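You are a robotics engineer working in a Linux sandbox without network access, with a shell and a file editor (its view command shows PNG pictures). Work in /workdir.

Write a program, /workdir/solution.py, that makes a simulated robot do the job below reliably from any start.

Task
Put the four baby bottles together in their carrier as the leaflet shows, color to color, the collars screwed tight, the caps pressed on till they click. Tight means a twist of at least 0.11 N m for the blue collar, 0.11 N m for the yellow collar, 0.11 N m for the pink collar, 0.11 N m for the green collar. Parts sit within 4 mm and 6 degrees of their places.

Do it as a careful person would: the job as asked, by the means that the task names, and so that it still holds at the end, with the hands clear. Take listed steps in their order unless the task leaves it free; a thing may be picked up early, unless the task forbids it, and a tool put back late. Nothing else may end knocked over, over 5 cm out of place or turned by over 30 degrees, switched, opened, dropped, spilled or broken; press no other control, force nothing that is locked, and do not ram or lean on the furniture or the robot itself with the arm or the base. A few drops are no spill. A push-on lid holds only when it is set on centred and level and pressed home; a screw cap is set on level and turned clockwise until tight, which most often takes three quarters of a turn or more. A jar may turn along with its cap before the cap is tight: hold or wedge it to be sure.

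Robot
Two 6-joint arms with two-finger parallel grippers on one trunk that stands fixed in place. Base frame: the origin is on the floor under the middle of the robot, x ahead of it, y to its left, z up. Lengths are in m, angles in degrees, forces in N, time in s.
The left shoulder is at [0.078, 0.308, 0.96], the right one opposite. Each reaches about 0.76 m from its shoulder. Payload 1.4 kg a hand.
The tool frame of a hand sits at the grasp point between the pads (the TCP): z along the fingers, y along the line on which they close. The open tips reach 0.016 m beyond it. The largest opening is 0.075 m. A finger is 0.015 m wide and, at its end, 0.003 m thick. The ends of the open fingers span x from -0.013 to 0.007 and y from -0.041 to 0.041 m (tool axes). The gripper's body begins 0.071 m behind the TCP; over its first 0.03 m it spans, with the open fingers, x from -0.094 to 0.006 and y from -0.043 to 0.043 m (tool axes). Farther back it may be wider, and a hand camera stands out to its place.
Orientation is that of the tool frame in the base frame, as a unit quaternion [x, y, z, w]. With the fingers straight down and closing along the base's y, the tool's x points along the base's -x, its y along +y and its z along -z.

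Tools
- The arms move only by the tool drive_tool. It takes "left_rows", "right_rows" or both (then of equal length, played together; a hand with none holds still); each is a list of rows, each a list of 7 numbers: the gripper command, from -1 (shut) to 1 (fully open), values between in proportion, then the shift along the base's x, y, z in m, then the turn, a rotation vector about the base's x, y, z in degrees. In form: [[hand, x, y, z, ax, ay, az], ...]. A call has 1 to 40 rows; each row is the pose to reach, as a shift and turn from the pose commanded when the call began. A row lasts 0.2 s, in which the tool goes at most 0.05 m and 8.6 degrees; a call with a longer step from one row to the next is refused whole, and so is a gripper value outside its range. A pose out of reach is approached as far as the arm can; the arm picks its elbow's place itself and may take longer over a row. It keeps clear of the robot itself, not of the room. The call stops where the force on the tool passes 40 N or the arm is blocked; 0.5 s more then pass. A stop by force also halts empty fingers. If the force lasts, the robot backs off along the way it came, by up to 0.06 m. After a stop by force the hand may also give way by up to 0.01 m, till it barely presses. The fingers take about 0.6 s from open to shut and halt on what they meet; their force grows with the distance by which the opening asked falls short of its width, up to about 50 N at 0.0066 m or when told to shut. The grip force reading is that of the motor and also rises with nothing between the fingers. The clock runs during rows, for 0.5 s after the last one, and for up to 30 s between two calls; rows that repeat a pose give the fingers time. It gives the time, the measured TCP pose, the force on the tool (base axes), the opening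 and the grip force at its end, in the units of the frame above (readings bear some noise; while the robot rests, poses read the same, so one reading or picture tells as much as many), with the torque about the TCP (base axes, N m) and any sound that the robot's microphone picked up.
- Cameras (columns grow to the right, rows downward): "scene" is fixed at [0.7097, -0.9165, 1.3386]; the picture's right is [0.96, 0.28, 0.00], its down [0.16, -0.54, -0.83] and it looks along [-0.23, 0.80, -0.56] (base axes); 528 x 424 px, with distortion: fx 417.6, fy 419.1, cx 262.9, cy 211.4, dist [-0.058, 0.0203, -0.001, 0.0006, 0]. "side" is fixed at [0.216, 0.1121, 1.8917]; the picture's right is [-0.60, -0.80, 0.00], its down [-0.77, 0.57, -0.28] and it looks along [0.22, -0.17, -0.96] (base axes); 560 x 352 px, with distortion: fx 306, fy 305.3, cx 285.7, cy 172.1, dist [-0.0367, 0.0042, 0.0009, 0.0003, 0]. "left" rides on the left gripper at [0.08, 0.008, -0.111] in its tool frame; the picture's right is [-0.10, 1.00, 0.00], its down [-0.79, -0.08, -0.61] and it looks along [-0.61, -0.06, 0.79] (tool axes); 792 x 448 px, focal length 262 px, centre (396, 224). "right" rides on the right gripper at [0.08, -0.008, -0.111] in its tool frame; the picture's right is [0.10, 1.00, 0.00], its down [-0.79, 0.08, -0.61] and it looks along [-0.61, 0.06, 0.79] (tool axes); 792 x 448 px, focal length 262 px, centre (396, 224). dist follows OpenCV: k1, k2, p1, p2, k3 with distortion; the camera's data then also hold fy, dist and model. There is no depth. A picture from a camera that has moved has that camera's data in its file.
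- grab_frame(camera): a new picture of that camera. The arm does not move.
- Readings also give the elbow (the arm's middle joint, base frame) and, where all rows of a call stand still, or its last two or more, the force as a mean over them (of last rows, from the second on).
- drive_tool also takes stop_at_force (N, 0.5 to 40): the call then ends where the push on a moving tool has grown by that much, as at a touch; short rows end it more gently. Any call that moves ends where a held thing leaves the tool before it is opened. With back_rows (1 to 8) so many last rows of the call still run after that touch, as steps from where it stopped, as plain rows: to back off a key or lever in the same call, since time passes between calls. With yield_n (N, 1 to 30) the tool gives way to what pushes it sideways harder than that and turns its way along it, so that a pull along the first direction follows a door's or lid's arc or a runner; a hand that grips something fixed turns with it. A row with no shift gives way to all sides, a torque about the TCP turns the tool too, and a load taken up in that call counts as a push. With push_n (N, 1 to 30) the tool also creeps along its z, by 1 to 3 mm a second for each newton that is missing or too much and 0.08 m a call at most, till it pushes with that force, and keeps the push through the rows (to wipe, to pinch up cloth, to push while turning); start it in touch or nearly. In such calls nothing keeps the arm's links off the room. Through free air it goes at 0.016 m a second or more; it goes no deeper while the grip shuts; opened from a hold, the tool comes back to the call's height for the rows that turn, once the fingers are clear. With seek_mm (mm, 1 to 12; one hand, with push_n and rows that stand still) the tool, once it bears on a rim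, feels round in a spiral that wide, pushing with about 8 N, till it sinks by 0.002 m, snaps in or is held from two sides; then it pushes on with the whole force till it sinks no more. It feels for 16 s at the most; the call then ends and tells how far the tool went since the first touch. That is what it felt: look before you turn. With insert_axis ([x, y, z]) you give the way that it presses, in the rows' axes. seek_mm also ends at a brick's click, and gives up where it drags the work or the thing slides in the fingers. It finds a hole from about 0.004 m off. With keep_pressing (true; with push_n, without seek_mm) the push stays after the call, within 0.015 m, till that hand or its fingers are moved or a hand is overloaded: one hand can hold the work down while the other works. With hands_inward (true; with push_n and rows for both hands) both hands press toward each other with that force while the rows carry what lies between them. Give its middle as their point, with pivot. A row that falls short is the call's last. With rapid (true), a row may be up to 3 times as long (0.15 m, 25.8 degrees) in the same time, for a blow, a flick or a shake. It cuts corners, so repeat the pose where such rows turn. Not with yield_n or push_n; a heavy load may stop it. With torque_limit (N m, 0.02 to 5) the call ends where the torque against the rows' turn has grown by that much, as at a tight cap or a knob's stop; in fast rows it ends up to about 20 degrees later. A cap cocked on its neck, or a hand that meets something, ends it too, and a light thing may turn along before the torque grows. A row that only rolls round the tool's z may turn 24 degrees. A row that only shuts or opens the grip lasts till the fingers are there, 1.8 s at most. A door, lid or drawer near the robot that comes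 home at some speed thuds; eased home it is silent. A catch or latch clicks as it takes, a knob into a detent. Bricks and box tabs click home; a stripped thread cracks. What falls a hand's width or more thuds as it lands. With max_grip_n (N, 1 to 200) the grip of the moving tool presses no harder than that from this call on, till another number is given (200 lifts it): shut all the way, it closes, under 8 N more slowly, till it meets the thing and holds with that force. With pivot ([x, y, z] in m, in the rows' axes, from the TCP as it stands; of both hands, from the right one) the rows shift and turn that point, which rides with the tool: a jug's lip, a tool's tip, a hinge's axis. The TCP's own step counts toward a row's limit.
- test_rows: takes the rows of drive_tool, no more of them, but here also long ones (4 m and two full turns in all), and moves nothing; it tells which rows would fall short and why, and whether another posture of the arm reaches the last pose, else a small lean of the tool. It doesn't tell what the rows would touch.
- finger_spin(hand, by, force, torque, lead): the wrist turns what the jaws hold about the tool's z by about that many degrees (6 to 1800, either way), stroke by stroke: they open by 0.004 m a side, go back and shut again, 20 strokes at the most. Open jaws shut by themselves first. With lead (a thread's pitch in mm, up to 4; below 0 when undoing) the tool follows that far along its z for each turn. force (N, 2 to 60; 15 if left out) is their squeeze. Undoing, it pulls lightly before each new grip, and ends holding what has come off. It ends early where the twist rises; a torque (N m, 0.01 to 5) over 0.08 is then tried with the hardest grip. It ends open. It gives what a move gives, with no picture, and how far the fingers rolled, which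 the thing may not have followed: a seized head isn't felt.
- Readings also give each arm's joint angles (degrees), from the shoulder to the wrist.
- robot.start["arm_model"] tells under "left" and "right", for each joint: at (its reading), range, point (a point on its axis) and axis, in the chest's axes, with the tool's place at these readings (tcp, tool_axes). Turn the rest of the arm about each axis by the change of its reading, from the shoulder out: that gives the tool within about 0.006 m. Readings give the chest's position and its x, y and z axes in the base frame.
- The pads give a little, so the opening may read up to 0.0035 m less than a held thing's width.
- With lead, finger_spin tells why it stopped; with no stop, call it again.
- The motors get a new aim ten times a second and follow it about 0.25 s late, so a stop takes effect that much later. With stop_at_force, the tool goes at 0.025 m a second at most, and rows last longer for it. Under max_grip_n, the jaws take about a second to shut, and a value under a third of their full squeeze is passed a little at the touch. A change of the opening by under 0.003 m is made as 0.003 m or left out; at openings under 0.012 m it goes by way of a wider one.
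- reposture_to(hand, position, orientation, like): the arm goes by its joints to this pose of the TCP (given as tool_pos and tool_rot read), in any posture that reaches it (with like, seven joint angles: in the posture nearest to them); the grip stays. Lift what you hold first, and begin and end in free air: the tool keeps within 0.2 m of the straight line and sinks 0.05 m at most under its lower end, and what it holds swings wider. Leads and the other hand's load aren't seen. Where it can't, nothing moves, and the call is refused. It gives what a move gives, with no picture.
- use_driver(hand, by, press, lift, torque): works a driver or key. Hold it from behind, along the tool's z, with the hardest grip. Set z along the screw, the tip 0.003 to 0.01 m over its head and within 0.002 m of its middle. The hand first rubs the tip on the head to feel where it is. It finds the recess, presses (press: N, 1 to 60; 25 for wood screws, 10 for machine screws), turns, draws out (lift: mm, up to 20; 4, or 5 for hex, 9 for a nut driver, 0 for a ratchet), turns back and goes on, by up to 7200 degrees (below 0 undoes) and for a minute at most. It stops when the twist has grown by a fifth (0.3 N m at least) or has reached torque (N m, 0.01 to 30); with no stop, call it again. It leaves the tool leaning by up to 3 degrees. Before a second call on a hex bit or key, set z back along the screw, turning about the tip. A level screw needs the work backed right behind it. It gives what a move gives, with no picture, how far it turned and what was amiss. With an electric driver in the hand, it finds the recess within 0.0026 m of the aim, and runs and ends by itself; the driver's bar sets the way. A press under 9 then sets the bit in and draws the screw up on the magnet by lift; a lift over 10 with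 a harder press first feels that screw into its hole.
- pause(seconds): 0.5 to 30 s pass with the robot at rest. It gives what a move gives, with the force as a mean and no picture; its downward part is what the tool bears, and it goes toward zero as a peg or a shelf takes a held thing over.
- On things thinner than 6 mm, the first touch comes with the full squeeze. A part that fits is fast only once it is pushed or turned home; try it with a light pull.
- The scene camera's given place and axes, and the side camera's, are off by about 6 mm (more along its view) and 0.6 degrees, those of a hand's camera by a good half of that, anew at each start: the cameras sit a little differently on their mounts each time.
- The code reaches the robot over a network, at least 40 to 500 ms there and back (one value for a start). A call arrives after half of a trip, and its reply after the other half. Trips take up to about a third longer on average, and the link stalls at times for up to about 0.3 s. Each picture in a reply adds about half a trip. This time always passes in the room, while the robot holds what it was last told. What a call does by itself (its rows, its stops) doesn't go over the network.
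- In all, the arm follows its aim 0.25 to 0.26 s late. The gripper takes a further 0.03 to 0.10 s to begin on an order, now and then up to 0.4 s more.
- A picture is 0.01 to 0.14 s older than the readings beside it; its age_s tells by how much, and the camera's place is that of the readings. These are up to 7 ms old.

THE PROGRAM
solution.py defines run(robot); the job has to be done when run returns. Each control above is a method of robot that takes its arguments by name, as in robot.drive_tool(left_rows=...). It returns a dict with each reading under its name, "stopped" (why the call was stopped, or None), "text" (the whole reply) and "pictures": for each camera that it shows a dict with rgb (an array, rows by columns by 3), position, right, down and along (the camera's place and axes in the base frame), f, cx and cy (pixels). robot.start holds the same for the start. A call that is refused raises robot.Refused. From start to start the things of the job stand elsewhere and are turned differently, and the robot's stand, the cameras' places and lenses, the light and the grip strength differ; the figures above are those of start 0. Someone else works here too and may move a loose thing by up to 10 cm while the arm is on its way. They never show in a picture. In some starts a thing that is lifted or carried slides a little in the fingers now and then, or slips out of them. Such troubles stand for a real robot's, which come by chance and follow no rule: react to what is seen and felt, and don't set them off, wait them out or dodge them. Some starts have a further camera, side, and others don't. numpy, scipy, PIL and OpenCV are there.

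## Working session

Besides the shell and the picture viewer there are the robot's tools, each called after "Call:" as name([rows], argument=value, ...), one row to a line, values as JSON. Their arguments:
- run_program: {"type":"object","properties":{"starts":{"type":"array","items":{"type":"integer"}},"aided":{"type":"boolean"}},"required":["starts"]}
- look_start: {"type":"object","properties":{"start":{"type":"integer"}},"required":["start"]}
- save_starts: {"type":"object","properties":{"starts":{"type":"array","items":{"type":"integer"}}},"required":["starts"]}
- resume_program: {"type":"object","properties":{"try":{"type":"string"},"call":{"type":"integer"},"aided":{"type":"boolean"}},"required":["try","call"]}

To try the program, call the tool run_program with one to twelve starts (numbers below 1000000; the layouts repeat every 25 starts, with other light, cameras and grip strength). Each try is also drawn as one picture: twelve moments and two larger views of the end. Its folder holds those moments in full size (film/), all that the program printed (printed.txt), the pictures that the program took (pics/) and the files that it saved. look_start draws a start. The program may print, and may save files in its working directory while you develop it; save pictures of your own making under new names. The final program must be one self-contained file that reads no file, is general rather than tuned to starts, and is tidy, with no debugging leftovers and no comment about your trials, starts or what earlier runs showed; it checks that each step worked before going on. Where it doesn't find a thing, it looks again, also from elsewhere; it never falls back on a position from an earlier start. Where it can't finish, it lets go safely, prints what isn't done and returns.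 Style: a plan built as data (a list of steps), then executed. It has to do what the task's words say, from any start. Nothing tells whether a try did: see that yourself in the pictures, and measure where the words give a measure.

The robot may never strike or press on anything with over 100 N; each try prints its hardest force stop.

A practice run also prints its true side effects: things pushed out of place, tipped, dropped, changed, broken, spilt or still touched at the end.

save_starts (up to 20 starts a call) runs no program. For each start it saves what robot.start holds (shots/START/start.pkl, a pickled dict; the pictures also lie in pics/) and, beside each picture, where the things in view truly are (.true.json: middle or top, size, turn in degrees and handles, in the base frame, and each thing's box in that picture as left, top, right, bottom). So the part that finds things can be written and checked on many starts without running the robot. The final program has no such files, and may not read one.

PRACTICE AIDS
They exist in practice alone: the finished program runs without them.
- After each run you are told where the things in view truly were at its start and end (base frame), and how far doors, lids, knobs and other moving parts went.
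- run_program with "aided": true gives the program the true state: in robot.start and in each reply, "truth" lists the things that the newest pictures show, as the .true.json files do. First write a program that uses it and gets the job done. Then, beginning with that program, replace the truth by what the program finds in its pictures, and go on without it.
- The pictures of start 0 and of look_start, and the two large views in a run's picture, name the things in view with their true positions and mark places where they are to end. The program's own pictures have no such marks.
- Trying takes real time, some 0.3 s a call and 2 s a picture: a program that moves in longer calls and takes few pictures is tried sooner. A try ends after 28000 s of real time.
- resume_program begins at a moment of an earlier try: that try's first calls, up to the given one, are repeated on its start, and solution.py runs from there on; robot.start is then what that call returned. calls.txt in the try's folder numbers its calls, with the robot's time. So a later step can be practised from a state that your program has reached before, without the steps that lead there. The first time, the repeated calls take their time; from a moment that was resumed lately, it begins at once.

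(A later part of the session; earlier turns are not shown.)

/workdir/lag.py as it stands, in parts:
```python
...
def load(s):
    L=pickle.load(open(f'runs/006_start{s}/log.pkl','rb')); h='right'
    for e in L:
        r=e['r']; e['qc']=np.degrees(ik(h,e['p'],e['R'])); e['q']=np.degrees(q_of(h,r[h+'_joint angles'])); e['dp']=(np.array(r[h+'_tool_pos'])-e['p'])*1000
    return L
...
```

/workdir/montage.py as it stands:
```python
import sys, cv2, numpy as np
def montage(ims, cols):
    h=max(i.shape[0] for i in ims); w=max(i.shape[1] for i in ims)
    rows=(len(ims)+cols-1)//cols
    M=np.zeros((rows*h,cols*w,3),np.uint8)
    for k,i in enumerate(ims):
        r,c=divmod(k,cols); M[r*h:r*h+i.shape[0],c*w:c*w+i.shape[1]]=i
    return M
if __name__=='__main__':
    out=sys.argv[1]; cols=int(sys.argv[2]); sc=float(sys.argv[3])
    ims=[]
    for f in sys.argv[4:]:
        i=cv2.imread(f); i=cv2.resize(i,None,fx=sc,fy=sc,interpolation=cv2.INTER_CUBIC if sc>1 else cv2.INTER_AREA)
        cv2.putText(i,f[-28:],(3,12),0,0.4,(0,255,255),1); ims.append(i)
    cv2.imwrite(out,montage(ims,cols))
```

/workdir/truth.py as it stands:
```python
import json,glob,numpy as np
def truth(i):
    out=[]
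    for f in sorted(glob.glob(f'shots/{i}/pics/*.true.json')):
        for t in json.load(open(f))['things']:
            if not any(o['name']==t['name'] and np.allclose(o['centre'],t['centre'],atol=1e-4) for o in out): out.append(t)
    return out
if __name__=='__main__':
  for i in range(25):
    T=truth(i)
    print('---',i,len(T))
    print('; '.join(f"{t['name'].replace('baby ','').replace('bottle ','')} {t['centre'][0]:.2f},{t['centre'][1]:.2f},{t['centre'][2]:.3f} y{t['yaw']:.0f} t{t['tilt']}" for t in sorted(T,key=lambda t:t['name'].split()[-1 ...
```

View /workdir/start0/pics/000_scene.png

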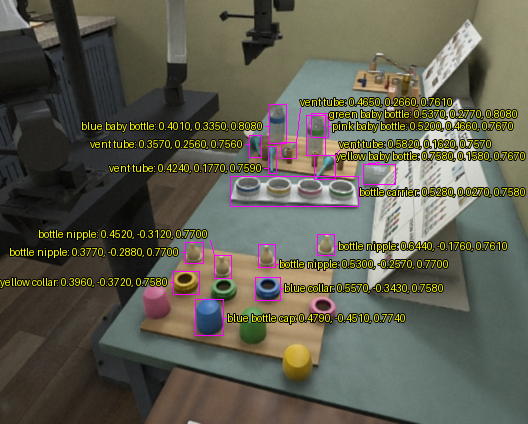

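```bash
cd /workdir && cat > showlog.py <<'EOF'
import cv2,pickle,sys
from montage import montage
L=pickle.load(open(sys.argv[1],'rb'))
ims=[]
for k in map(int,sys.argv[3:]):
    rgb=L[k]['rgb'] if 'rgb' in L[k] else L[k]['pic']['rgb']
    i=cv2.rotate(rgb[...,::-1].copy(),cv2.ROTATE_180); cv2.putText(i,str(k),(5,20),0,0.7,(0,255,255),2); ims.append(i)
cv2.imwrite(sys.argv[2],montage(ims,2))
EOF
python showlog.py runs/009_start0/log.pkl tmp/a.png 0 1 2 3 4 5 6 7; python showlog.py runs/009_start0/log.pkl tmp/b.png 8 9 10 11 12 13 14 15; python truth.py; cat sfm.py fitk.py; cat shots/0/pics/000_scene.true.json | head -60
```

```text
--- 0 16
blue bottle 0.40,0.34,0.808 y-90 t0; yellow bottle 0.76,0.16,0.767 y90 t90; pink bottle 0.52,0.47,0.767 y179 t90; green bottle 0.54,0.28,0.808 y-91 t0; blue cap 0.48,-0.45,0.774 y92 t0; carrier 0.53,0.03,0.758 y11 t0; blue collar 0.56,-0.34,0.758 y-174 t0; yellow collar 0.40,-0.37,0.758 y92 t0; nipple 0.38,-0.29,0.770 y158 t0; nipple 0.45,-0.31,0.770 y-179 t0; nipple 0.53,-0.26,0.770 y77 t0; nipple 0.64,-0.18,0.761 y90 t0; vent tube 0.47,0.27,0.761 y4 t82; vent tube 0.58,0.16,0.757 y162 t77; vent tube 0.42,0.18,0.759 y-161 t80; vent tube 0.36,0.26,0.756 y-156 t87
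--- 1 16
blue bottle 0.28,0.31,0.808 y179 t0; yellow bottle 0.66,0.25,0.767 y-89 t90; pink bottle 0.49,0.48,0.767 y176 t90; green bottle 0.38,0.27,0.808 y-65 t0; blue cap 0.34,-0.51,0.765 y89 t0; carrier 0.42,-0.02,0.758 y171 t0; blue collar 0.47,-0.28,0.758 y-102 t0; yellow collar 0.27,-0.40,0.758 y-97 t0; nipple 0.24,-0.26,0.766 y-176 t21; nipple 0.36,-0.26,0.770 y-63 t0; nipple 0.30,-0.28,0.770 y-175 t0; nipple 0.59,-0.27,0.767 y116 t26; vent tube 0.22,0.17,0.752 y173 t82; vent tube 0.42,0.16,0.756 y7 t87; vent tube 0.39,0.39,0.757 y15 t77; vent tube 0.50,0.21,0.761 y9 t82
--- 2 16
blue bottle 0.26,0.45,0.808 y-113 t0; yellow bottle 0.32,0.26,0.808 y36 t0; pink bottle 0.40,0.44,0.808 y-83 t0; green bottle 0.30,0.37,0.808 y-168 t0; blue cap 0.32,-0.40,0.770 y0 t15; carrier 0.34,0.05,0.758 y-157 t0; blue collar 0.42,-0.25,0.758 y87 t0; yellow collar 0.24,-0.27,0.758 y90 t0; nipple 0.24,-0.18,0.770 y90 t0; nipple 0.32,-0.17,0.770 y144 t0; nipple 0.41,-0.18,0.770 y90 t0; nipple 0.49,-0.20,0.770 y-162 t0; vent tube 0.23,0.30,0.806 y92 t0; vent tube 0.22,0.38,0.761 y-18 t82; vent tube 0.33,0.51,0.757 y-16 t77; vent tube 0.42,0.32,0.761 y16 t82
--- 3 16
blue bottle 0.43,0.57,0.766 y-179 t90; yellow bottle 0.73,0.36,0.766 y112 t90; pink bottle 0.51,0.43,0.808 y176 t0; green bottle 0.47,0.33,0.808 y-129 t0; blue cap 0.47,-0.38,0.774 y-78 t0; carrier 0.49,0.08,0.758 y-25 t0; blue collar 0.56,-0.27,0.758 y90 t0; yellow collar 0.36,-0.26,0.758 y-51 t0; nipple 0.43,-0.17,0.770 y-125 t0; nipple 0.50,-0.16,0.770 y-6 t0; nipple 0.56,-0.18,0.770 y90 t0; nipple 0.66,-0.15,0.770 y18 t0; vent tube 0.34,0.24,0.752 y72 t82; vent tube 0.37,0.36,0.756 y101 t77; vent tube 0.62,0.22,0.756 y133 t87; vent tube 0.43,0.23,0.756 y-127 t87
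--- 4 16
blue bottle 0.39,0.49,0.767 y-4 t90; yellow bottle 0.52,0.27,0.808 y-95 t0; pink bottle 0.45,0.47,0.766 y176 t90; green bottle 0.36,0.27,0.808 y82 t0; blue cap 0.38,-0.45,0.774 y90 t0; carrier 0.41,-0.05,0.758 y20 t0; blue collar 0.45,-0.35,0.758 y25 t0; yellow collar 0.28,-0.32,0.758 y-55 t0; nipple 0.28,-0.26,0.770 y-169 t0; nipple 0.46,-0.51,0.761 y104 t0; nipple 0.46,-0.28,0.770 y90 t0; nipple 0.54,-0.20,0.761 y67 t0; vent tube 0.28,0.28,0.756 y-82 t87; vent tube 0.34,0.15,0.756 y-156 t87; vent tube 0.46,0.17,0.759 y129 t80; vent tube 0.55,0.18,0.759 y-60 t79
--- 5 16
blue bottle 0.28,0.56,0.808 y175 t0; yellow bottle 0.47,0.46,0.808 y-92 t0; pink bottle 0.37,0.67,0.766 y5 t90; green bottle 0.39,0.48,0.808 y-164 t0; blue cap 0.31,-0.29,0.774 y179 t0; carrier 0.36,0.16,0.758 y-21 t0; blue collar 0.49,-0.24,0.758 y-74 t0; yellow collar 0.23,-0.20,0.758 y104 t0; nipple 0.24,-0.08,0.770 y40 t0; nipple 0.32,-0.09,0.770 y-28 t0; nipple 0.40,-0.11,0.770 y8 t0; nipple 0.52,-0.08,0.770 y144 t0; vent tube 0.27,0.41,0.761 y-98 t82; vent tube 0.37,0.39,0.761 y-159 t82; vent tube 0.22,0.47,0.756 y-82 t87; vent tube 0.32,0.49,0.761 y-34 t82
--- 6 16
blue bottle 0.37,0.46,0.767 y-1 t90; yellow bottle 0.63,0.23,0.808 y97 t0; pink bottle 0.49,0.37,0.808 y148 t0; green bottle 0.51,0.27,0.808 y99 t0; blue cap 0.47,-0.48,0.774 y-5 t0; carrier 0.51,-0.04,0.758 y-152 t0; blue collar 0.56,-0.36,0.758 y90 t0; yellow collar 0.37,-0.35,0.758 y-153 t0; nipple 0.62,-0.50,0.765 y165 t17; nipple 0.34,-0.25,0.766 y-167 t21; nipple 0.54,-0.31,0.770 y64 t0; nipple 0.68,-0.25,0.766 y70 t23; vent tube 0.33,0.24,0.753 y98 t73; vent tube 0.47,0.14,0.756 y142 t87; vent tube 0.55,0.18,0.759 y153 t80; vent tube 0.45,0.25,0.761 y-161 t82
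--- 7 16
blue bottle 0.28,0.31,0.808 y67 t0; yellow bottle 0.49,0.21,0.808 y-171 t0; pink bottle 0.39,0.43,0.766 y4 t90; green bottle 0.41,0.26,0.808 y69 t0; blue cap 0.38,-0.56,0.765 y-19 t0; carrier 0.40,-0.10,0.758 y-78 t0; blue collar 0.46,-0.35,0.758 y-46 t0; yellow collar 0.25,-0.39,0.756 y-94 t17; nipple 0.31,-0.37,0.770 y-174 t0; nipple 0.38,-0.30,0.770 y96 t0; nipple 0.36,-0.49,0.770 y147 t0; nipple 0.58,-0.30,0.766 y20 t23; vent tube 0.26,0.18,0.757 y101 t77; vent tube 0.45,0.11,0.759 y-123 t80; vent tube 0.58,0.09,0.752 y-63 t82; vent tube 0.34,0.25,0.761 y31 t82
--- 8 16
blue bottle 0.26,0.45,0.808 y-161 t0; yellow bottle 0.56,0.34,0.808 y-29 t0; pink bottle 0.41,0.55,0.808 y73 t0; green bottle 0.37,0.46,0.808 y-103 t0; blue cap 0.37,-0.28,0.774 y-173 t0; carrier 0.39,0.12,0.758 y45 t0; blue collar 0.49,-0.25,0.758 y144 t0; yellow collar 0.29,-0.21,0.758 y90 t0; nipple 0.28,-0.10,0.770 y-108 t0; nipple 0.38,-0.13,0.770 y90 t0; nipple 0.53,-0.33,0.770 y176 t0; nipple 0.49,-0.13,0.770 y89 t0; vent tube 0.25,0.30,0.752 y-128 t82; vent tube 0.32,0.55,0.756 y-164 t87; vent tube 0.43,0.34,0.761 y102 t82; vent tube 0.44,0.43,0.761 y-144 t82
--- 9 16
blue bottle 0.27,0.48,0.808 y-158 t0; yellow bottle 0.56,0.41,0.808 y-25 t0; pink bottle 0.42,0.62,0.766 y3 t90; green bottle 0.40,0.46,0.808 y3 t0; blue cap 0.38,-0.36,0.770 y-8 t13; carrier 0.41,0.11,0.758 y-164 t0; blue collar 0.27,-0.28,0.758 y85 t0; yellow collar 0.29,-0.21,0.758 y90 t0; nipple 0.29,-0.13,0.770 y90 t0; nipple 0.40,-0.14,0.770 y154 t0; nipple 0.46,-0.13,0.770 y90 t0; nipple 0.55,-0.11,0.770 y134 t0; vent tube 0.46,0.39,0.761 y-88 t82; vent tube 0.38,0.35,0.806 y90 t0; vent tube 0.29,0.40,0.759 y-100 t83; vent tube 0.60,0.30,0.752 y-36 t82
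--- 10 16
blue bottle 0.32,0.49,0.808 y61 t0; yellow bottle 0.70,0.41,0.767 y-86 t90; pink bottle 0.48,0.49,0.808 y13 t0; green bottle 0.43,0.41,0.808 y-66 t0; blue cap 0.43,-0.27,0.774 y145 t0; carrier 0.48,0.16,0.758 y-179 t0; blue collar 0.51,-0.21,0.758 y90 t0; yellow collar 0.34,-0.21,0.758 y90 t0; nipple 0.31,-0.15,0.770 y64 t0; nipple 0.49,-0.37,0.761 y-73 t0; nipple 0.39,-0.11,0.770 y112 t0; nipple 0.68,-0.17,0.761 y126 t0; vent tube 0.51,0.40,0.761 y-141 t82; vent tube 0.32,0.31,0.756 y-112 t87; vent tube 0.39,0.30,0.757 y164 t77; vent tube 0.61,0.23,0.752 y48 t82
--- 11 16
blue bottle 0.35,0.28,0.808 y31 t0; yellow bottle 0.61,0.21,0.808 y81 t0; pink bottle 0.48,0.30,0.808 y-9 t0; green bottle 0.38,0.19,0.808 y-39 t0; blue cap 0.43,-0.49,0.774 y91 t0; carrier 0.49,-0.02,0.758 y0 t0; blue collar 0.51,-0.41,0.758 y91 t0; yellow collar 0.34,-0.41,0.758 y91 t0; nipple 0.31,-0.32,0.770 y-2 t0; nipple 0.43,-0.34,0.770 y167 t0; nipple 0.50,-0.33,0.770 y91 t0; nipple 0.60,-0.20,0.761 y87 t0; vent tube 0.39,0.09,0.756 y-130 t77; vent tube 0.52,0.10,0.757 y120 t77; vent tube 0.52,0.21,0.761 y63 t82; vent tube 0.61,0.11,0.758 y161 t79
--- 12 16
blue bottle 0.35,0.51,0.808 y-141 t0; yellow bottle 0.67,0.43,0.767 y89 t90; pink bottle 0.46,0.50,0.808 y-80 t0; green bottle 0.38,0.41,0.808 y-65 t0; blue cap 0.41,-0.29,0.774 y-81 t0; carrier 0.44,0.10,0.758 y-90 t0; blue collar 0.47,-0.22,0.758 y93 t0; yellow collar 0.31,-0.23,0.758 y93 t0; nipple 0.32,-0.12,0.770 y-55 t0; nipple 0.39,-0.14,0.770 y93 t0; nipple 0.47,-0.14,0.770 y93 t0; nipple 0.53,0.02,0.761 y164 t0; vent tube 0.49,0.31,0.756 y-36 t87; vent tube 0.39,0.30,0.757 y-123 t77; vent tube 0.45,0.42,0.761 y47 t82; vent tube 0.28,0.44,0.761 y-19 t82
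--- 13 16
blue bottle 0.27,0.47,0.808 y113 t0; yellow bottle 0.57,0.36,0.808 y43 t0; pink bottle 0.39,0.39,0.808 y42 t0; green bottle 0.32,0.57,0.767 y-177 t90; blue cap 0.35,-0.41,0.770 y-5 t12; carrier 0.49,0.05,0.758 y89 t0; blue collar 0.46,-0.41,0.749 y89 t0; yellow collar 0.30,-0.24,0.758 y152 t0; nipple 0.25,-0.41,0.761 y-83 t0; nipple 0.40,-0.18,0.770 y55 t0; nipple 0.31,-0.16,0.770 y95 t0; nipple 0.51,-0.15,0.770 y45 t0; vent tube 0.56,0.26,0.755 y160 t86; vent tube 0.36,0.30,0.761 y118 t82; vent tube 0.24,0.37,0.757 y124 t77; vent tube 0.47,0.30,0.760 y179 t81
--- 14 16
blue bottle 0.22,0.32,0.808 y58 t0; yellow bottle 0.43,0.21,0.808 y-131 t0; pink bottle 0.38,0.32,0.808 y-12 t0; green bottle 0.30,0.24,0.808 y-102 t0; blue cap 0.33,-0.50,0.774 y90 t0; carrier 0.36,-0.09,0.758 y3 t0; blue collar 0.41,-0.41,0.758 y90 t0; yellow collar 0.20,-0.42,0.757 y-45 t20; nipple 0.24,-0.33,0.770 y90 t0; nipple 0.31,-0.34,0.770 y-123 t0; nipple 0.38,-0.32,0.770 y-61 t0; nipple 0.46,-0.28,0.766 y75 t18; vent tube 0.30,0.11,0.756 y-27 t87; vent tube 0.35,0.11,0.756 y6 t87; vent tube 0.21,0.24,0.756 y-85 t87; vent tube 0.49,0.14,0.806 y89 t0
--- 15 16
blue bottle 0.28,0.41,0.808 y25 t0; yellow bottle 0.52,0.34,0.808 y-93 t0; pink bottle 0.43,0.42,0.808 y31 t0; green bottle 0.36,0.31,0.808 y-172 t0; blue cap 0.37,-0.34,0.774 y88 t0; carrier 0.40,0.01,0.758 y-18 t0; blue collar 0.45,-0.26,0.758 y88 t0; yellow collar 0.29,-0.26,0.758 y88 t0; nipple 0.24,-0.18,0.767 y-153 t30; nipple 0.38,-0.16,0.770 y-22 t0; nipple 0.54,-0.42,0.761 y31 t0; nipple 0.58,-0.18,0.767 y34 t30; vent tube 0.26,0.29,0.757 y114 t77; vent tube 0.26,0.15,0.752 y45 t82; vent tube 0.45,0.33,0.761 y-176 t82; vent tube 0.37,0.38,0.761 y-100 t82
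--- 16 16
blue bottle 0.30,0.53,0.766 y178 t90; yellow bottle 0.52,0.32,0.808 y-95 t0; pink bottle 0.46,0.40,0.808 y-80 t0; green bottle 0.40,0.31,0.808 y-141 t0; blue cap 0.41,-0.39,0.774 y104 t0; carrier 0.40,0.07,0.758 y2 t0; blue collar 0.47,-0.33,0.758 y3 t0; yellow collar 0.26,-0.33,0.756 y145 t18; nipple 0.33,-0.25,0.770 y81 t0; nipple 0.25,-0.23,0.766 y93 t24; nipple 0.47,-0.23,0.770 y91 t0; nipple 0.56,-0.10,0.761 y125 t0; vent tube 0.26,0.30,0.756 y30 t77; vent tube 0.38,0.24,0.806 y90 t0; vent tube 0.43,0.22,0.756 y-5 t87; vent tube 0.51,0.21,0.761 y75 t82
--- 17 16
blue bottle 0.24,0.38,0.808 y85 t0; yellow bottle 0.48,0.37,0.808 y-97 t0; pink bottle 0.35,0.46,0.808 y-87 t0; green bottle 0.24,0.46,0.808 y-9 t0; blue cap 0.33,-0.35,0.774 y90 t0; carrier 0.33,0.09,0.758 y-155 t0; blue collar 0.42,-0.30,0.758 y50 t0; yellow collar 0.20,-0.25,0.757 y-1 t20; nipple 0.31,-0.15,0.770 y-5 t0; nipple 0.32,-0.21,0.770 y101 t0; nipple 0.41,-0.18,0.770 y90 t0; nipple 0.49,-0.07,0.761 y-91 t0; vent tube 0.41,0.41,0.761 y-3 t82; vent tube 0.38,0.24,0.756 y-157 t87; vent tube 0.21,0.30,0.757 y122 t77; vent tube 0.52,0.27,0.756 y115 t87
--- 18 16
blue bottle 0.28,0.58,0.766 y0 t90; yellow bottle 0.52,0.36,0.808 y-95 t0; pink bottle 0.45,0.43,0.808 y5 t0; green bottle 0.27,0.36,0.808 y29 t0; blue cap 0.34,-0.38,0.774 y-100 t0; carrier 0.42,0.00,0.758 y-168 t0; blue collar 0.46,-0.27,0.758 y90 t0; yellow collar 0.25,-0.28,0.756 y134 t18; nipple 0.33,-0.16,0.770 y-2 t0; nipple 0.43,-0.19,0.770 y68 t0; nipple 0.47,-0.41,0.761 y-179 t0; nipple 0.72,-0.23,0.761 y-44 t0; vent tube 0.47,0.26,0.756 y-170 t87; vent tube 0.31,0.26,0.756 y-19 t87; vent tube 0.41,0.23,0.756 y-140 t87; vent tube 0.38,0.37,0.761 y-101 t82
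--- 19 16
blue bottle 0.38,0.22,0.808 y-46 t0; yellow bottle 0.64,0.21,0.808 y125 t0; pink bottle 0.56,0.30,0.808 y-80 t0; green bottle 0.47,0.42,0.767 y-179 t90; blue cap 0.46,-0.49,0.774 y91 t0; carrier 0.52,-0.10,0.758 y-95 t0; blue collar 0.54,-0.41,0.758 y91 t0; yellow collar 0.37,-0.43,0.758 y-17 t0; nipple 0.35,-0.35,0.770 y19 t0; nipple 0.42,-0.32,0.770 y95 t0; nipple 0.54,-0.33,0.770 y91 t0; nipple 0.70,-0.35,0.761 y89 t0; vent tube 0.38,0.34,0.756 y-168 t87; vent tube 0.48,0.12,0.761 y-106 t82; vent tube 0.34,0.09,0.757 y158 t77; vent tube 0.71,0.09,0.752 y25 t82
--- 20 16
blue bottle 0.24,0.35,0.808 y36 t0; yellow bottle 0.61,0.33,0.767 y-85 t90; pink bottle 0.41,0.42,0.808 y-77 t0; green bottle 0.42,0.31,0.808 y44 t0; blue cap 0.29,-0.41,0.770 y-33 t13; carrier 0.35,0.00,0.758 y-168 t0; blue collar 0.45,-0.27,0.758 y-6 t0; yellow collar 0.24,-0.27,0.758 y90 t0; nipple 0.26,-0.18,0.770 y-93 t0; nipple 0.34,-0.15,0.770 y115 t0; nipple 0.38,-0.26,0.770 y-173 t0; nipple 0.45,-0.20,0.770 y-175 t0; vent tube 0.22,0.23,0.756 y-104 t87; vent tube 0.33,0.26,0.806 y93 t0; vent tube 0.32,0.43,0.758 y-19 t79; vent tube 0.21,0.47,0.757 y57 t77
--- 21 16
blue bottle 0.39,0.33,0.808 y114 t0; yellow bottle 0.61,0.37,0.808 y8 t0; pink bottle 0.48,0.58,0.767 y-180 t90; green bottle 0.51,0.36,0.808 y6 t0; blue cap 0.42,-0.36,0.774 y94 t0; carrier 0.48,0.04,0.758 y-7 t0; blue collar 0.49,-0.28,0.758 y94 t0; yellow collar 0.33,-0.29,0.758 y94 t0; nipple 0.31,-0.19,0.770 y-94 t0; nipple 0.38,-0.19,0.770 y-31 t0; nipple 0.46,-0.17,0.770 y-79 t0; nipple 0.62,-0.09,0.761 y42 t0; vent tube 0.30,0.18,0.752 y-76 t82; vent tube 0.32,0.37,0.756 y-47 t87; vent tube 0.39,0.41,0.761 y-126 t82; vent tube 0.53,0.26,0.756 y3 t87
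--- 22 16
blue bottle 0.35,0.38,0.808 y78 t0; yellow bottle 0.57,0.27,0.808 y-96 t0; pink bottle 0.48,0.48,0.767 y174 t90; green bottle 0.45,0.29,0.808 y118 t0; blue cap 0.47,-0.45,0.774 y112 t0; carrier 0.47,-0.08,0.758 y151 t0; blue collar 0.51,-0.36,0.758 y90 t0; yellow collar 0.34,-0.36,0.758 y90 t0; nipple 0.37,-0.31,0.770 y90 t0; nipple 0.42,-0.28,0.770 y90 t0; nipple 0.53,-0.52,0.761 y-86 t0; nipple 0.64,-0.27,0.766 y86 t24; vent tube 0.64,0.17,0.757 y-84 t77; vent tube 0.35,0.26,0.761 y-57 t82; vent tube 0.47,0.17,0.756 y174 t87; vent tube 0.58,0.19,0.806 y89 t0
--- 23 16
blue bottle 0.22,0.39,0.808 y-23 t0; yellow bottle 0.60,0.25,0.766 y90 t90; pink bottle 0.42,0.49,0.767 y-13 t90; green bottle 0.32,0.38,0.776 y-102 t90; blue cap 0.32,-0.47,0.774 y-4 t0; carrier 0.38,-0.02,0.758 y-139 t0; blue collar 0.41,-0.36,0.758 y88 t0; yellow collar 0.20,-0.35,0.757 y63 t19; nipple 0.29,-0.26,0.770 y-43 t0; nipple 0.35,-0.29,0.770 y-15 t0; nipple 0.49,-0.51,0.761 y-99 t0; nipple 0.52,-0.22,0.765 y-83 t16; vent tube 0.54,0.78,0.752 y-44 t82; vent tube 0.31,0.20,0.806 y88 t0; vent tube 0.40,0.24,0.761 y97 t82; vent tube 0.50,0.18,0.757 y-73 t77
--- 24 16
blue bottle 0.42,0.42,0.767 y174 t90; yellow bottle 0.60,0.10,0.808 y37 t0; pink bottle 0.51,0.41,0.767 y176 t90; green bottle 0.42,0.18,0.808 y165 t0; blue cap 0.42,-0.50,0.774 y91 t0; carrier 0.46,-0.07,0.758 y-162 t0; blue collar 0.63,-0.47,0.756 y99 t17; yellow collar 0.31,-0.41,0.758 y-49 t0; nipple 0.34,-0.33,0.770 y91 t0; nipple 0.42,-0.33,0.770 y91 t0; nipple 0.50,-0.30,0.770 y143 t0; nipple 0.60,-0.20,0.761 y170 t0; vent tube 0.31,0.07,0.752 y88 t82; vent tube 0.30,0.26,0.757 y75 t77; vent tube 0.42,0.26,0.761 y94 t82; vent tube 0.51,0.23,0.761 y-14 t82
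import pickle,sys,cv2,numpy as np,time
from kin import *
import scipy.sparse as sp, scipy.sparse.linalg as spl
np.set_printoptions(precision=3,suppress=True,linewidth=170)
def campose(c): return np.array(c['position'],float),Ro.from_matrix(np.array([c['right'],c['down'],c['along']]).T).as_matrix()
def skew(v):
    S=np.zeros(v.shape[:-1]+(3,3)); S[...,0,1]=-v[...,2];S[...,0,2]=v[...,1];S[...,1,0]=v[...,2];S[...,1,2]=-v[...,0];S[...,2,0]=-v[...,1];S[...,2,1]=v[...,0]; return S
def run(path):
    L=pickle.load(open(path,'rb'))
    masks={}
    for h in('left','right'):
        g=np.array([cv2.cvtColor(r['pic']['rgb'],cv2.COLOR_RGB2GRAY) for r in L if r['hand']==h])
        m=(np.percentile(g,85,axis=0)<95)&(g.std(0)<22); m=cv2.morphologyEx(m.astype(np.uint8),cv2.MORPH_OPEN,np.ones((3,3)))
        masks[h]=255*(1-cv2.dilate(m,np.ones((13,13))))
    cv2.imwrite('tmp/mask.png',np.vstack([masks['left'],masks['right']]))
    sift=cv2.SIFT_create(2500,contrastThreshold=0.015,enable_precise_upscale=True)
    F=[]
    for r in L:
        k,d=sift.detectAndCompute(cv2.cvtColor(r['pic']['rgb'],cv2.COLOR_RGB2GRAY),masks[r['hand']])
        d=np.sqrt(d/d.sum(1,keepdims=True)); pt=np.array([x.pt for x in k]); sz=np.array([x.size for x in k])
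        c=r['pic']; F.append(((pt-[c['cx']-.5,c['cy']-.5])/c['f'],d,sz))
    C=[campose(r['pic']) for r in L]; n=len(L)
    par={}
    def find(a):
        while par.setdefault(a,a)!=a: par[a]=par[par[a]]; a=par[a]
        return a
    for i in range(n):
        for j in range(i):
            S=F[i][1]@F[j][1].T; b=S.argmax(1); a=np.arange(len(b)); s1=S[a,b]; ok=S.argmax(0)[b]==a
            S[a,b]=0; ok&=(1-s1)<0.6*(1-S.max(1)); a,b=a[ok],b[ok]
            if len(a)<25: continue
            E,m=cv2.findEssentialMat(F[i][0][a],F[j][0][b],np.eye(3),cv2.RANSAC,0.999,1.0/262)
            if m is None or m.sum()<22: continue
            for x,y in zip(a[m[:,0]>0],b[m[:,0]>0]): par[find((i,x))]=find((j,y))
    T={}
    for a in list(par): T.setdefault(find(a),[]).append(a)
    T=[t for t in T.values() if len(t)>=3 and len({a for a,_ in t})==len(t)]
    X=[];ci=[];pi=[];uv=[];w=[]
    for t in T:
        A=np.zeros((3,3));b=np.zeros(3);ds=[]
        for i,k in t:
            d=C[i][1]@np.r_[F[i][0][k],1]; d/=np.linalg.norm(d); M=np.eye(3)-np.outer(d,d); A+=M;b+=M@C[i][0]; ds.append(d)
        ds=np.array(ds)
        if (ds@ds.T).min()>np.cos(np.radians(12)): continue
        x=np.linalg.solve(A,b)
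        if min((x-C[i][0])@C[i][1][:,2] for i,_ in t)<0.08 or x[0]<0.15 or np.linalg.norm(x[:2])>1.8: continue
        for i,k in t: ci.append(i);pi.append(len(X));uv.append(F[i][0][k]); w.append(1/np.hypot(0.4,F[i][2][k]*0.08))
        X.append(x)
    X=np.array(X);ci=np.array(ci);pi=np.array(pi);uv=np.array(uv);w=np.array(w)
    P=np.array([c[0] for c in C]);R=np.array([c[1] for c in C]);P0=P.copy();R0=R.copy(); K=np.zeros((2,4)); hi=np.array([r['hand']=='right' for r in L]).astype(int)
    for it in range(45):
        D=X[pi]-P[ci]; Y=np.einsum('nji,nj->ni',R[ci],D); u=Y[:,:2]/Y[:,2:]; k=K[hi[ci]]; r2=(u**2).sum(1,keepdims=True)
        e=(u*(1+k[:,:1]+k[:,3:]*r2)+k[:,1:3]-uv)*262*w[:,None]
        s=max(1.0,30*0.75**it); en=np.linalg.norm(e,axis=1); ww=1/np.sqrt(1+(en/s)**2)*262*w
        Jp=np.zeros((len(u),2,3));Jp[:,0,0]=Jp[:,1,1]=1/Y[:,2];Jp[:,:,2]=-u/Y[:,2:]
        JX=Jp@R[ci].transpose(0,2,1); JK=np.concatenate([u[...,None],np.tile(np.eye(2),(len(u),1,1)),(u*r2)[...,None]],2)
        J=np.concatenate([-JX,JX@skew(D),JK,JX],2)*ww[:,None,None]
        cols=np.concatenate([6*ci[:,None]+np.arange(6),6*n+4*hi[ci][:,None]+np.arange(4),6*n+8+3*pi[:,None]+np.arange(3)],1)
        J=sp.csr_matrix((J.ravel(),(np.repeat(np.arange(2*len(u)),13),np.repeat(cols,2,0).ravel())))
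        g=J.T@(e/262/w[:,None]*ww[:,None]).ravel()
        pw=np.r_[np.tile([1/.02**2]*3+[1/.1**2]*3,n),np.full(8,1e3 if it>20 else 1e12),np.full(X.size,1.0)]
        x0=np.r_[np.c_[P-P0,Ro.from_matrix(R@R0.transpose(0,2,1)).as_rotvec()].ravel(),K.ravel(),np.zeros(X.size)]
        H=J.T@J; d=-spl.spsolve((H+sp.diags(pw+1e-6*H.diagonal())).tocsc(),g+pw*x0)
        dc=d[:6*n].reshape(n,6);P+=dc[:,:3];R=Ro.from_rotvec(dc[:,3:]).as_matrix()@R;K+=d[6*n:6*n+8].reshape(2,4);X+=d[6*n+8:].reshape(-1,3)
    good=en<2
    print(len(X),len(en),'median px',np.median(en/w),'inl',good.mean(),'K',K*[1,262,262,1])
    cnt=np.bincount(ci[good],minlength=n)
    for i in range(n): print(i,L[i]['hand'],cnt[i],((P[i]-P0[i])*1000).round(1),Ro.from_matrix(R[i]@R0[i].T).as_rotvec(degrees=True).round(2))
    pickle.dump(dict(P=P,R=R,X=X,cnt=cnt,K=K,ci=ci[good],pi=pi[good],uv=uv[good],w=w[good]),open(path.replace('log','sfm'),'wb'))
if __name__=='__main__':
    for p in sys.argv[1:]: run(p)
import pickle,sys,numpy as np
from kin import *
from sfm import campose
from scipy.optimize import least_squares
np.set_printoptions(precision=2,suppress=True,linewidth=170)
def grav(h,q):
    p,R,P,A=fk(h,q,True)
    coms=[((P[1]+P[2])/2,1.2,2),((P[2]+P[3])/2,1.0,3),((P[3]+P[4])/2,0.45,4),(P[4],0.35,5),(P[4]+R@[0,0,0.07],0.7,6)]
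    t=np.zeros(6)
    for c,m,n in coms:
        for j in range(n): t[j]+=A[j]@np.cross(c-P[j],[0,0,-9.81*m])
    return t
for path in sys.argv[1:]:
    L=pickle.load(open(path+'/log.pkl','rb')); S=pickle.load(open(path+'/sfm.pkl','rb'))
    I=[i for i in range(len(L)) if S['cnt'][i]>70]
    D=[]
    for i in I:
        r=L[i];h=r['hand'];q=q_of(h,r[h+'_joint angles']); p,R=fk(h,q); cp,cR=campose(r['pic'])
        qp=q_of(h,L[i-1][h+'_joint angles'])
        D.append((h,q,R.T@(cp-p),R.T@cR,grav(h,q),np.sign(q-qp)))
    mount={h:(np.mean([d[2] for d in D if d[0]==h],0),Ro.from_matrix([d[3] for d in D if d[0]==h]).mean().as_matrix()) for h in SIDE}
    print(mount['left'][0]*1000,mount['right'][0]*1000)
    def res(x,mode):
        out=[]
        G=Ro.from_rotvec(x[3:6]).as_matrix(); c0=np.array([0.4,0,0.9])
        for i,(h,q,_,_,t,sg) in zip(I,D):
            y=x[7:31] if h=='left' else x[31:55]
            p,R=fk(h,q+y[:6]+(y[12:18]*t if mode>0 else 0)+(y[18:24]*(sg if mode==2 else np.tanh(t/0.1)) if mode>1 else 0))
            cp=p+R@(mount[h][0]+y[6:9]); cR=R@Ro.from_rotvec(y[9:12]).as_matrix()@mount[h][1]
            out.append(np.r_[(c0+x[:3]+(1+x[6])*G@(S['P'][i]-c0)-cp)*1000,Ro.from_matrix(G@S['R'][i]@cR.T).as_rotvec(degrees=True)*5])
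        pr=np.tile([.03]*6+[.003]*3+[.006]*3+[.01]*6+[.01]*6,2)
        return np.r_[np.ravel(out),0.3*x[7:]/pr]
    for mode in range(4):
        s=least_squares(res,np.zeros(55),args=(mode,)); e=s.fun[:6*len(I)].reshape(-1,6)/[1,1,1,5,5,5]
        print('mode',mode,'rms',np.sqrt((e**2).mean(0)),'G',s.x[:3]*1000,np.degrees(s.x[3:6]),s.x[6].round(4))
        for y in (s.x[7:31],s.x[31:55]): print('   off',np.degrees(y[:6]),'mnt',y[6:9]*1000,np.degrees(y[9:12]),'cmp',np.degrees(y[12:18]) if mode else '','bl',np.degrees(y[18:]) if mode>1 else '')
{"time_s": 0.0, "things": [{"name": "bottle carrier", "centre": [0.528, 0.027, 0.758], "size": [0.33, 0.09, 0.036], "yaw": 11.0, "tilt": 0, "foot_top_z": [0.74, 0.776], "box": [230, 176, 358, 206]}, {"name": "blue baby bottle", "centre": [0.401, 0.335, 0.808], "size": [0.052, 0.053, 0.118], "yaw": -90.0, "tilt": 0, "foot_top_z": [0.749, 0.867], "box": [269, 104, 286, 143]}, {"name": "vent tube", "centre": [0.465, 0.266, 0.761], "size": [0.036, 0.036, 0.114], "yaw": 4.0, "tilt": 82, "foot_top_z": [0.728, 0.794], "box": [281, 142, 296, 158]}, {"name": "bottle nipple", "centre": [0.377, -0.288, 0.77], "size": [0.035, 0.035, 0.042], "yaw": 158.0, "tilt": 0, "foot_top_z": [0.749, 0.791], "box": [185, 242, 203, 263]}, {"name": "yellow baby bottle", "centre": [0.758, 0.158, 0.767], "size": [0.052, 0.053, 0.118], "yaw": 90.0, "tilt": 90, "foot_top_z": [0.738, 0.795], "box": [363, 164, 395, 184]}, {"name": "vent tube", "centre": [0.582, 0.162, 0.757], "size": [0.036, 0.036, 0.114], "yaw": 162.0, "tilt": 77, "foot_top_z": [0.724, 0.79], "box": [314, 155, 335, 179]}, {"name": "bottle nipple", "centre": [0.452, -0.312, 0.77], "size": [0.035, 0.035, 0.042], "yaw": -179.0, "tilt": 0, "foot_top_z": [0.749, 0.791], "box": [214, 255, 231, 278]}, {"name":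 "pink baby bottle", "centre": [0.52, 0.466, 0.767], "size": [0.052, 0.053, 0.118], "yaw": 179.0, "tilt": 90, "foot_top_z": [0.732, 0.801], "box": [311, 113, 328, 137]}, {"name": "vent tube", "centre": [0.424, 0.177, 0.759], "size": [0.036, 0.036, 0.114], "yaw": -161.0, "tilt": 80, "foot_top_z": [0.728, 0.79], "box": [268, 146, 276, 173]}, {"name": "bottle nipple", "centre": [0.53, -0.257, 0.77], "size": [0.035, 0.035, 0.042], "yaw": 77.0, "tilt": 0, "foot_top_z": [0.749, 0.791], "box": [258, 244, 275, 267]}, {"name": "green baby bottle", "centre": [0.537, 0.277, 0.808], "size": [0.052, 0.053, 0.118], "yaw": -91.0, "tilt": 0, "foot_top_z": [0.749, 0.867], "box": [306, 115, 325, 155]}, {"name": "vent tube", "centre": [0.357, 0.256, 0.756], "size": [0.036, 0.036, 0.114], "yaw": -156.0, "tilt": 87, "foot_top_z": [0.735, 0.777], "box": [249, 135, 261, 157]}, {"name": "bottle nipple", "centre": [0.644, -0.176, 0.761], "size": [0.035, 0.035, 0.042], "yaw": 90.0, "tilt": 0, "foot_top_z": [0.74, 0.782], "box": [317, 234, 334, 255]}, {"name": "blue collar", "centre": [0.557, -0.343, 0.758], "size": [0.048, 0.049, 0.019], "yaw": -174.0, "tilt": 0, "foot_top_z": [0.749, 0.768], "box": [255, 277, 280, 300]}, {"name": "blue bottle cap", "centre": [0.479, -0.451, 0.774], "size": [0.047, 0.048, 0.05], "yaw": 92.0, "tilt": 0, "foot_top_z": [0.749, 0.799], "box": [195, 299, 223, 335]}, {"name": "yellow collar", "centre": [0.396, -0.372, 0.758], "size": [0.048, 0.049, 0.019], "yaw": 92.0, "tilt": 0, "foot_top_z": [0.749, 0.768], "box": [173, 271, 199, 294]}]}
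```

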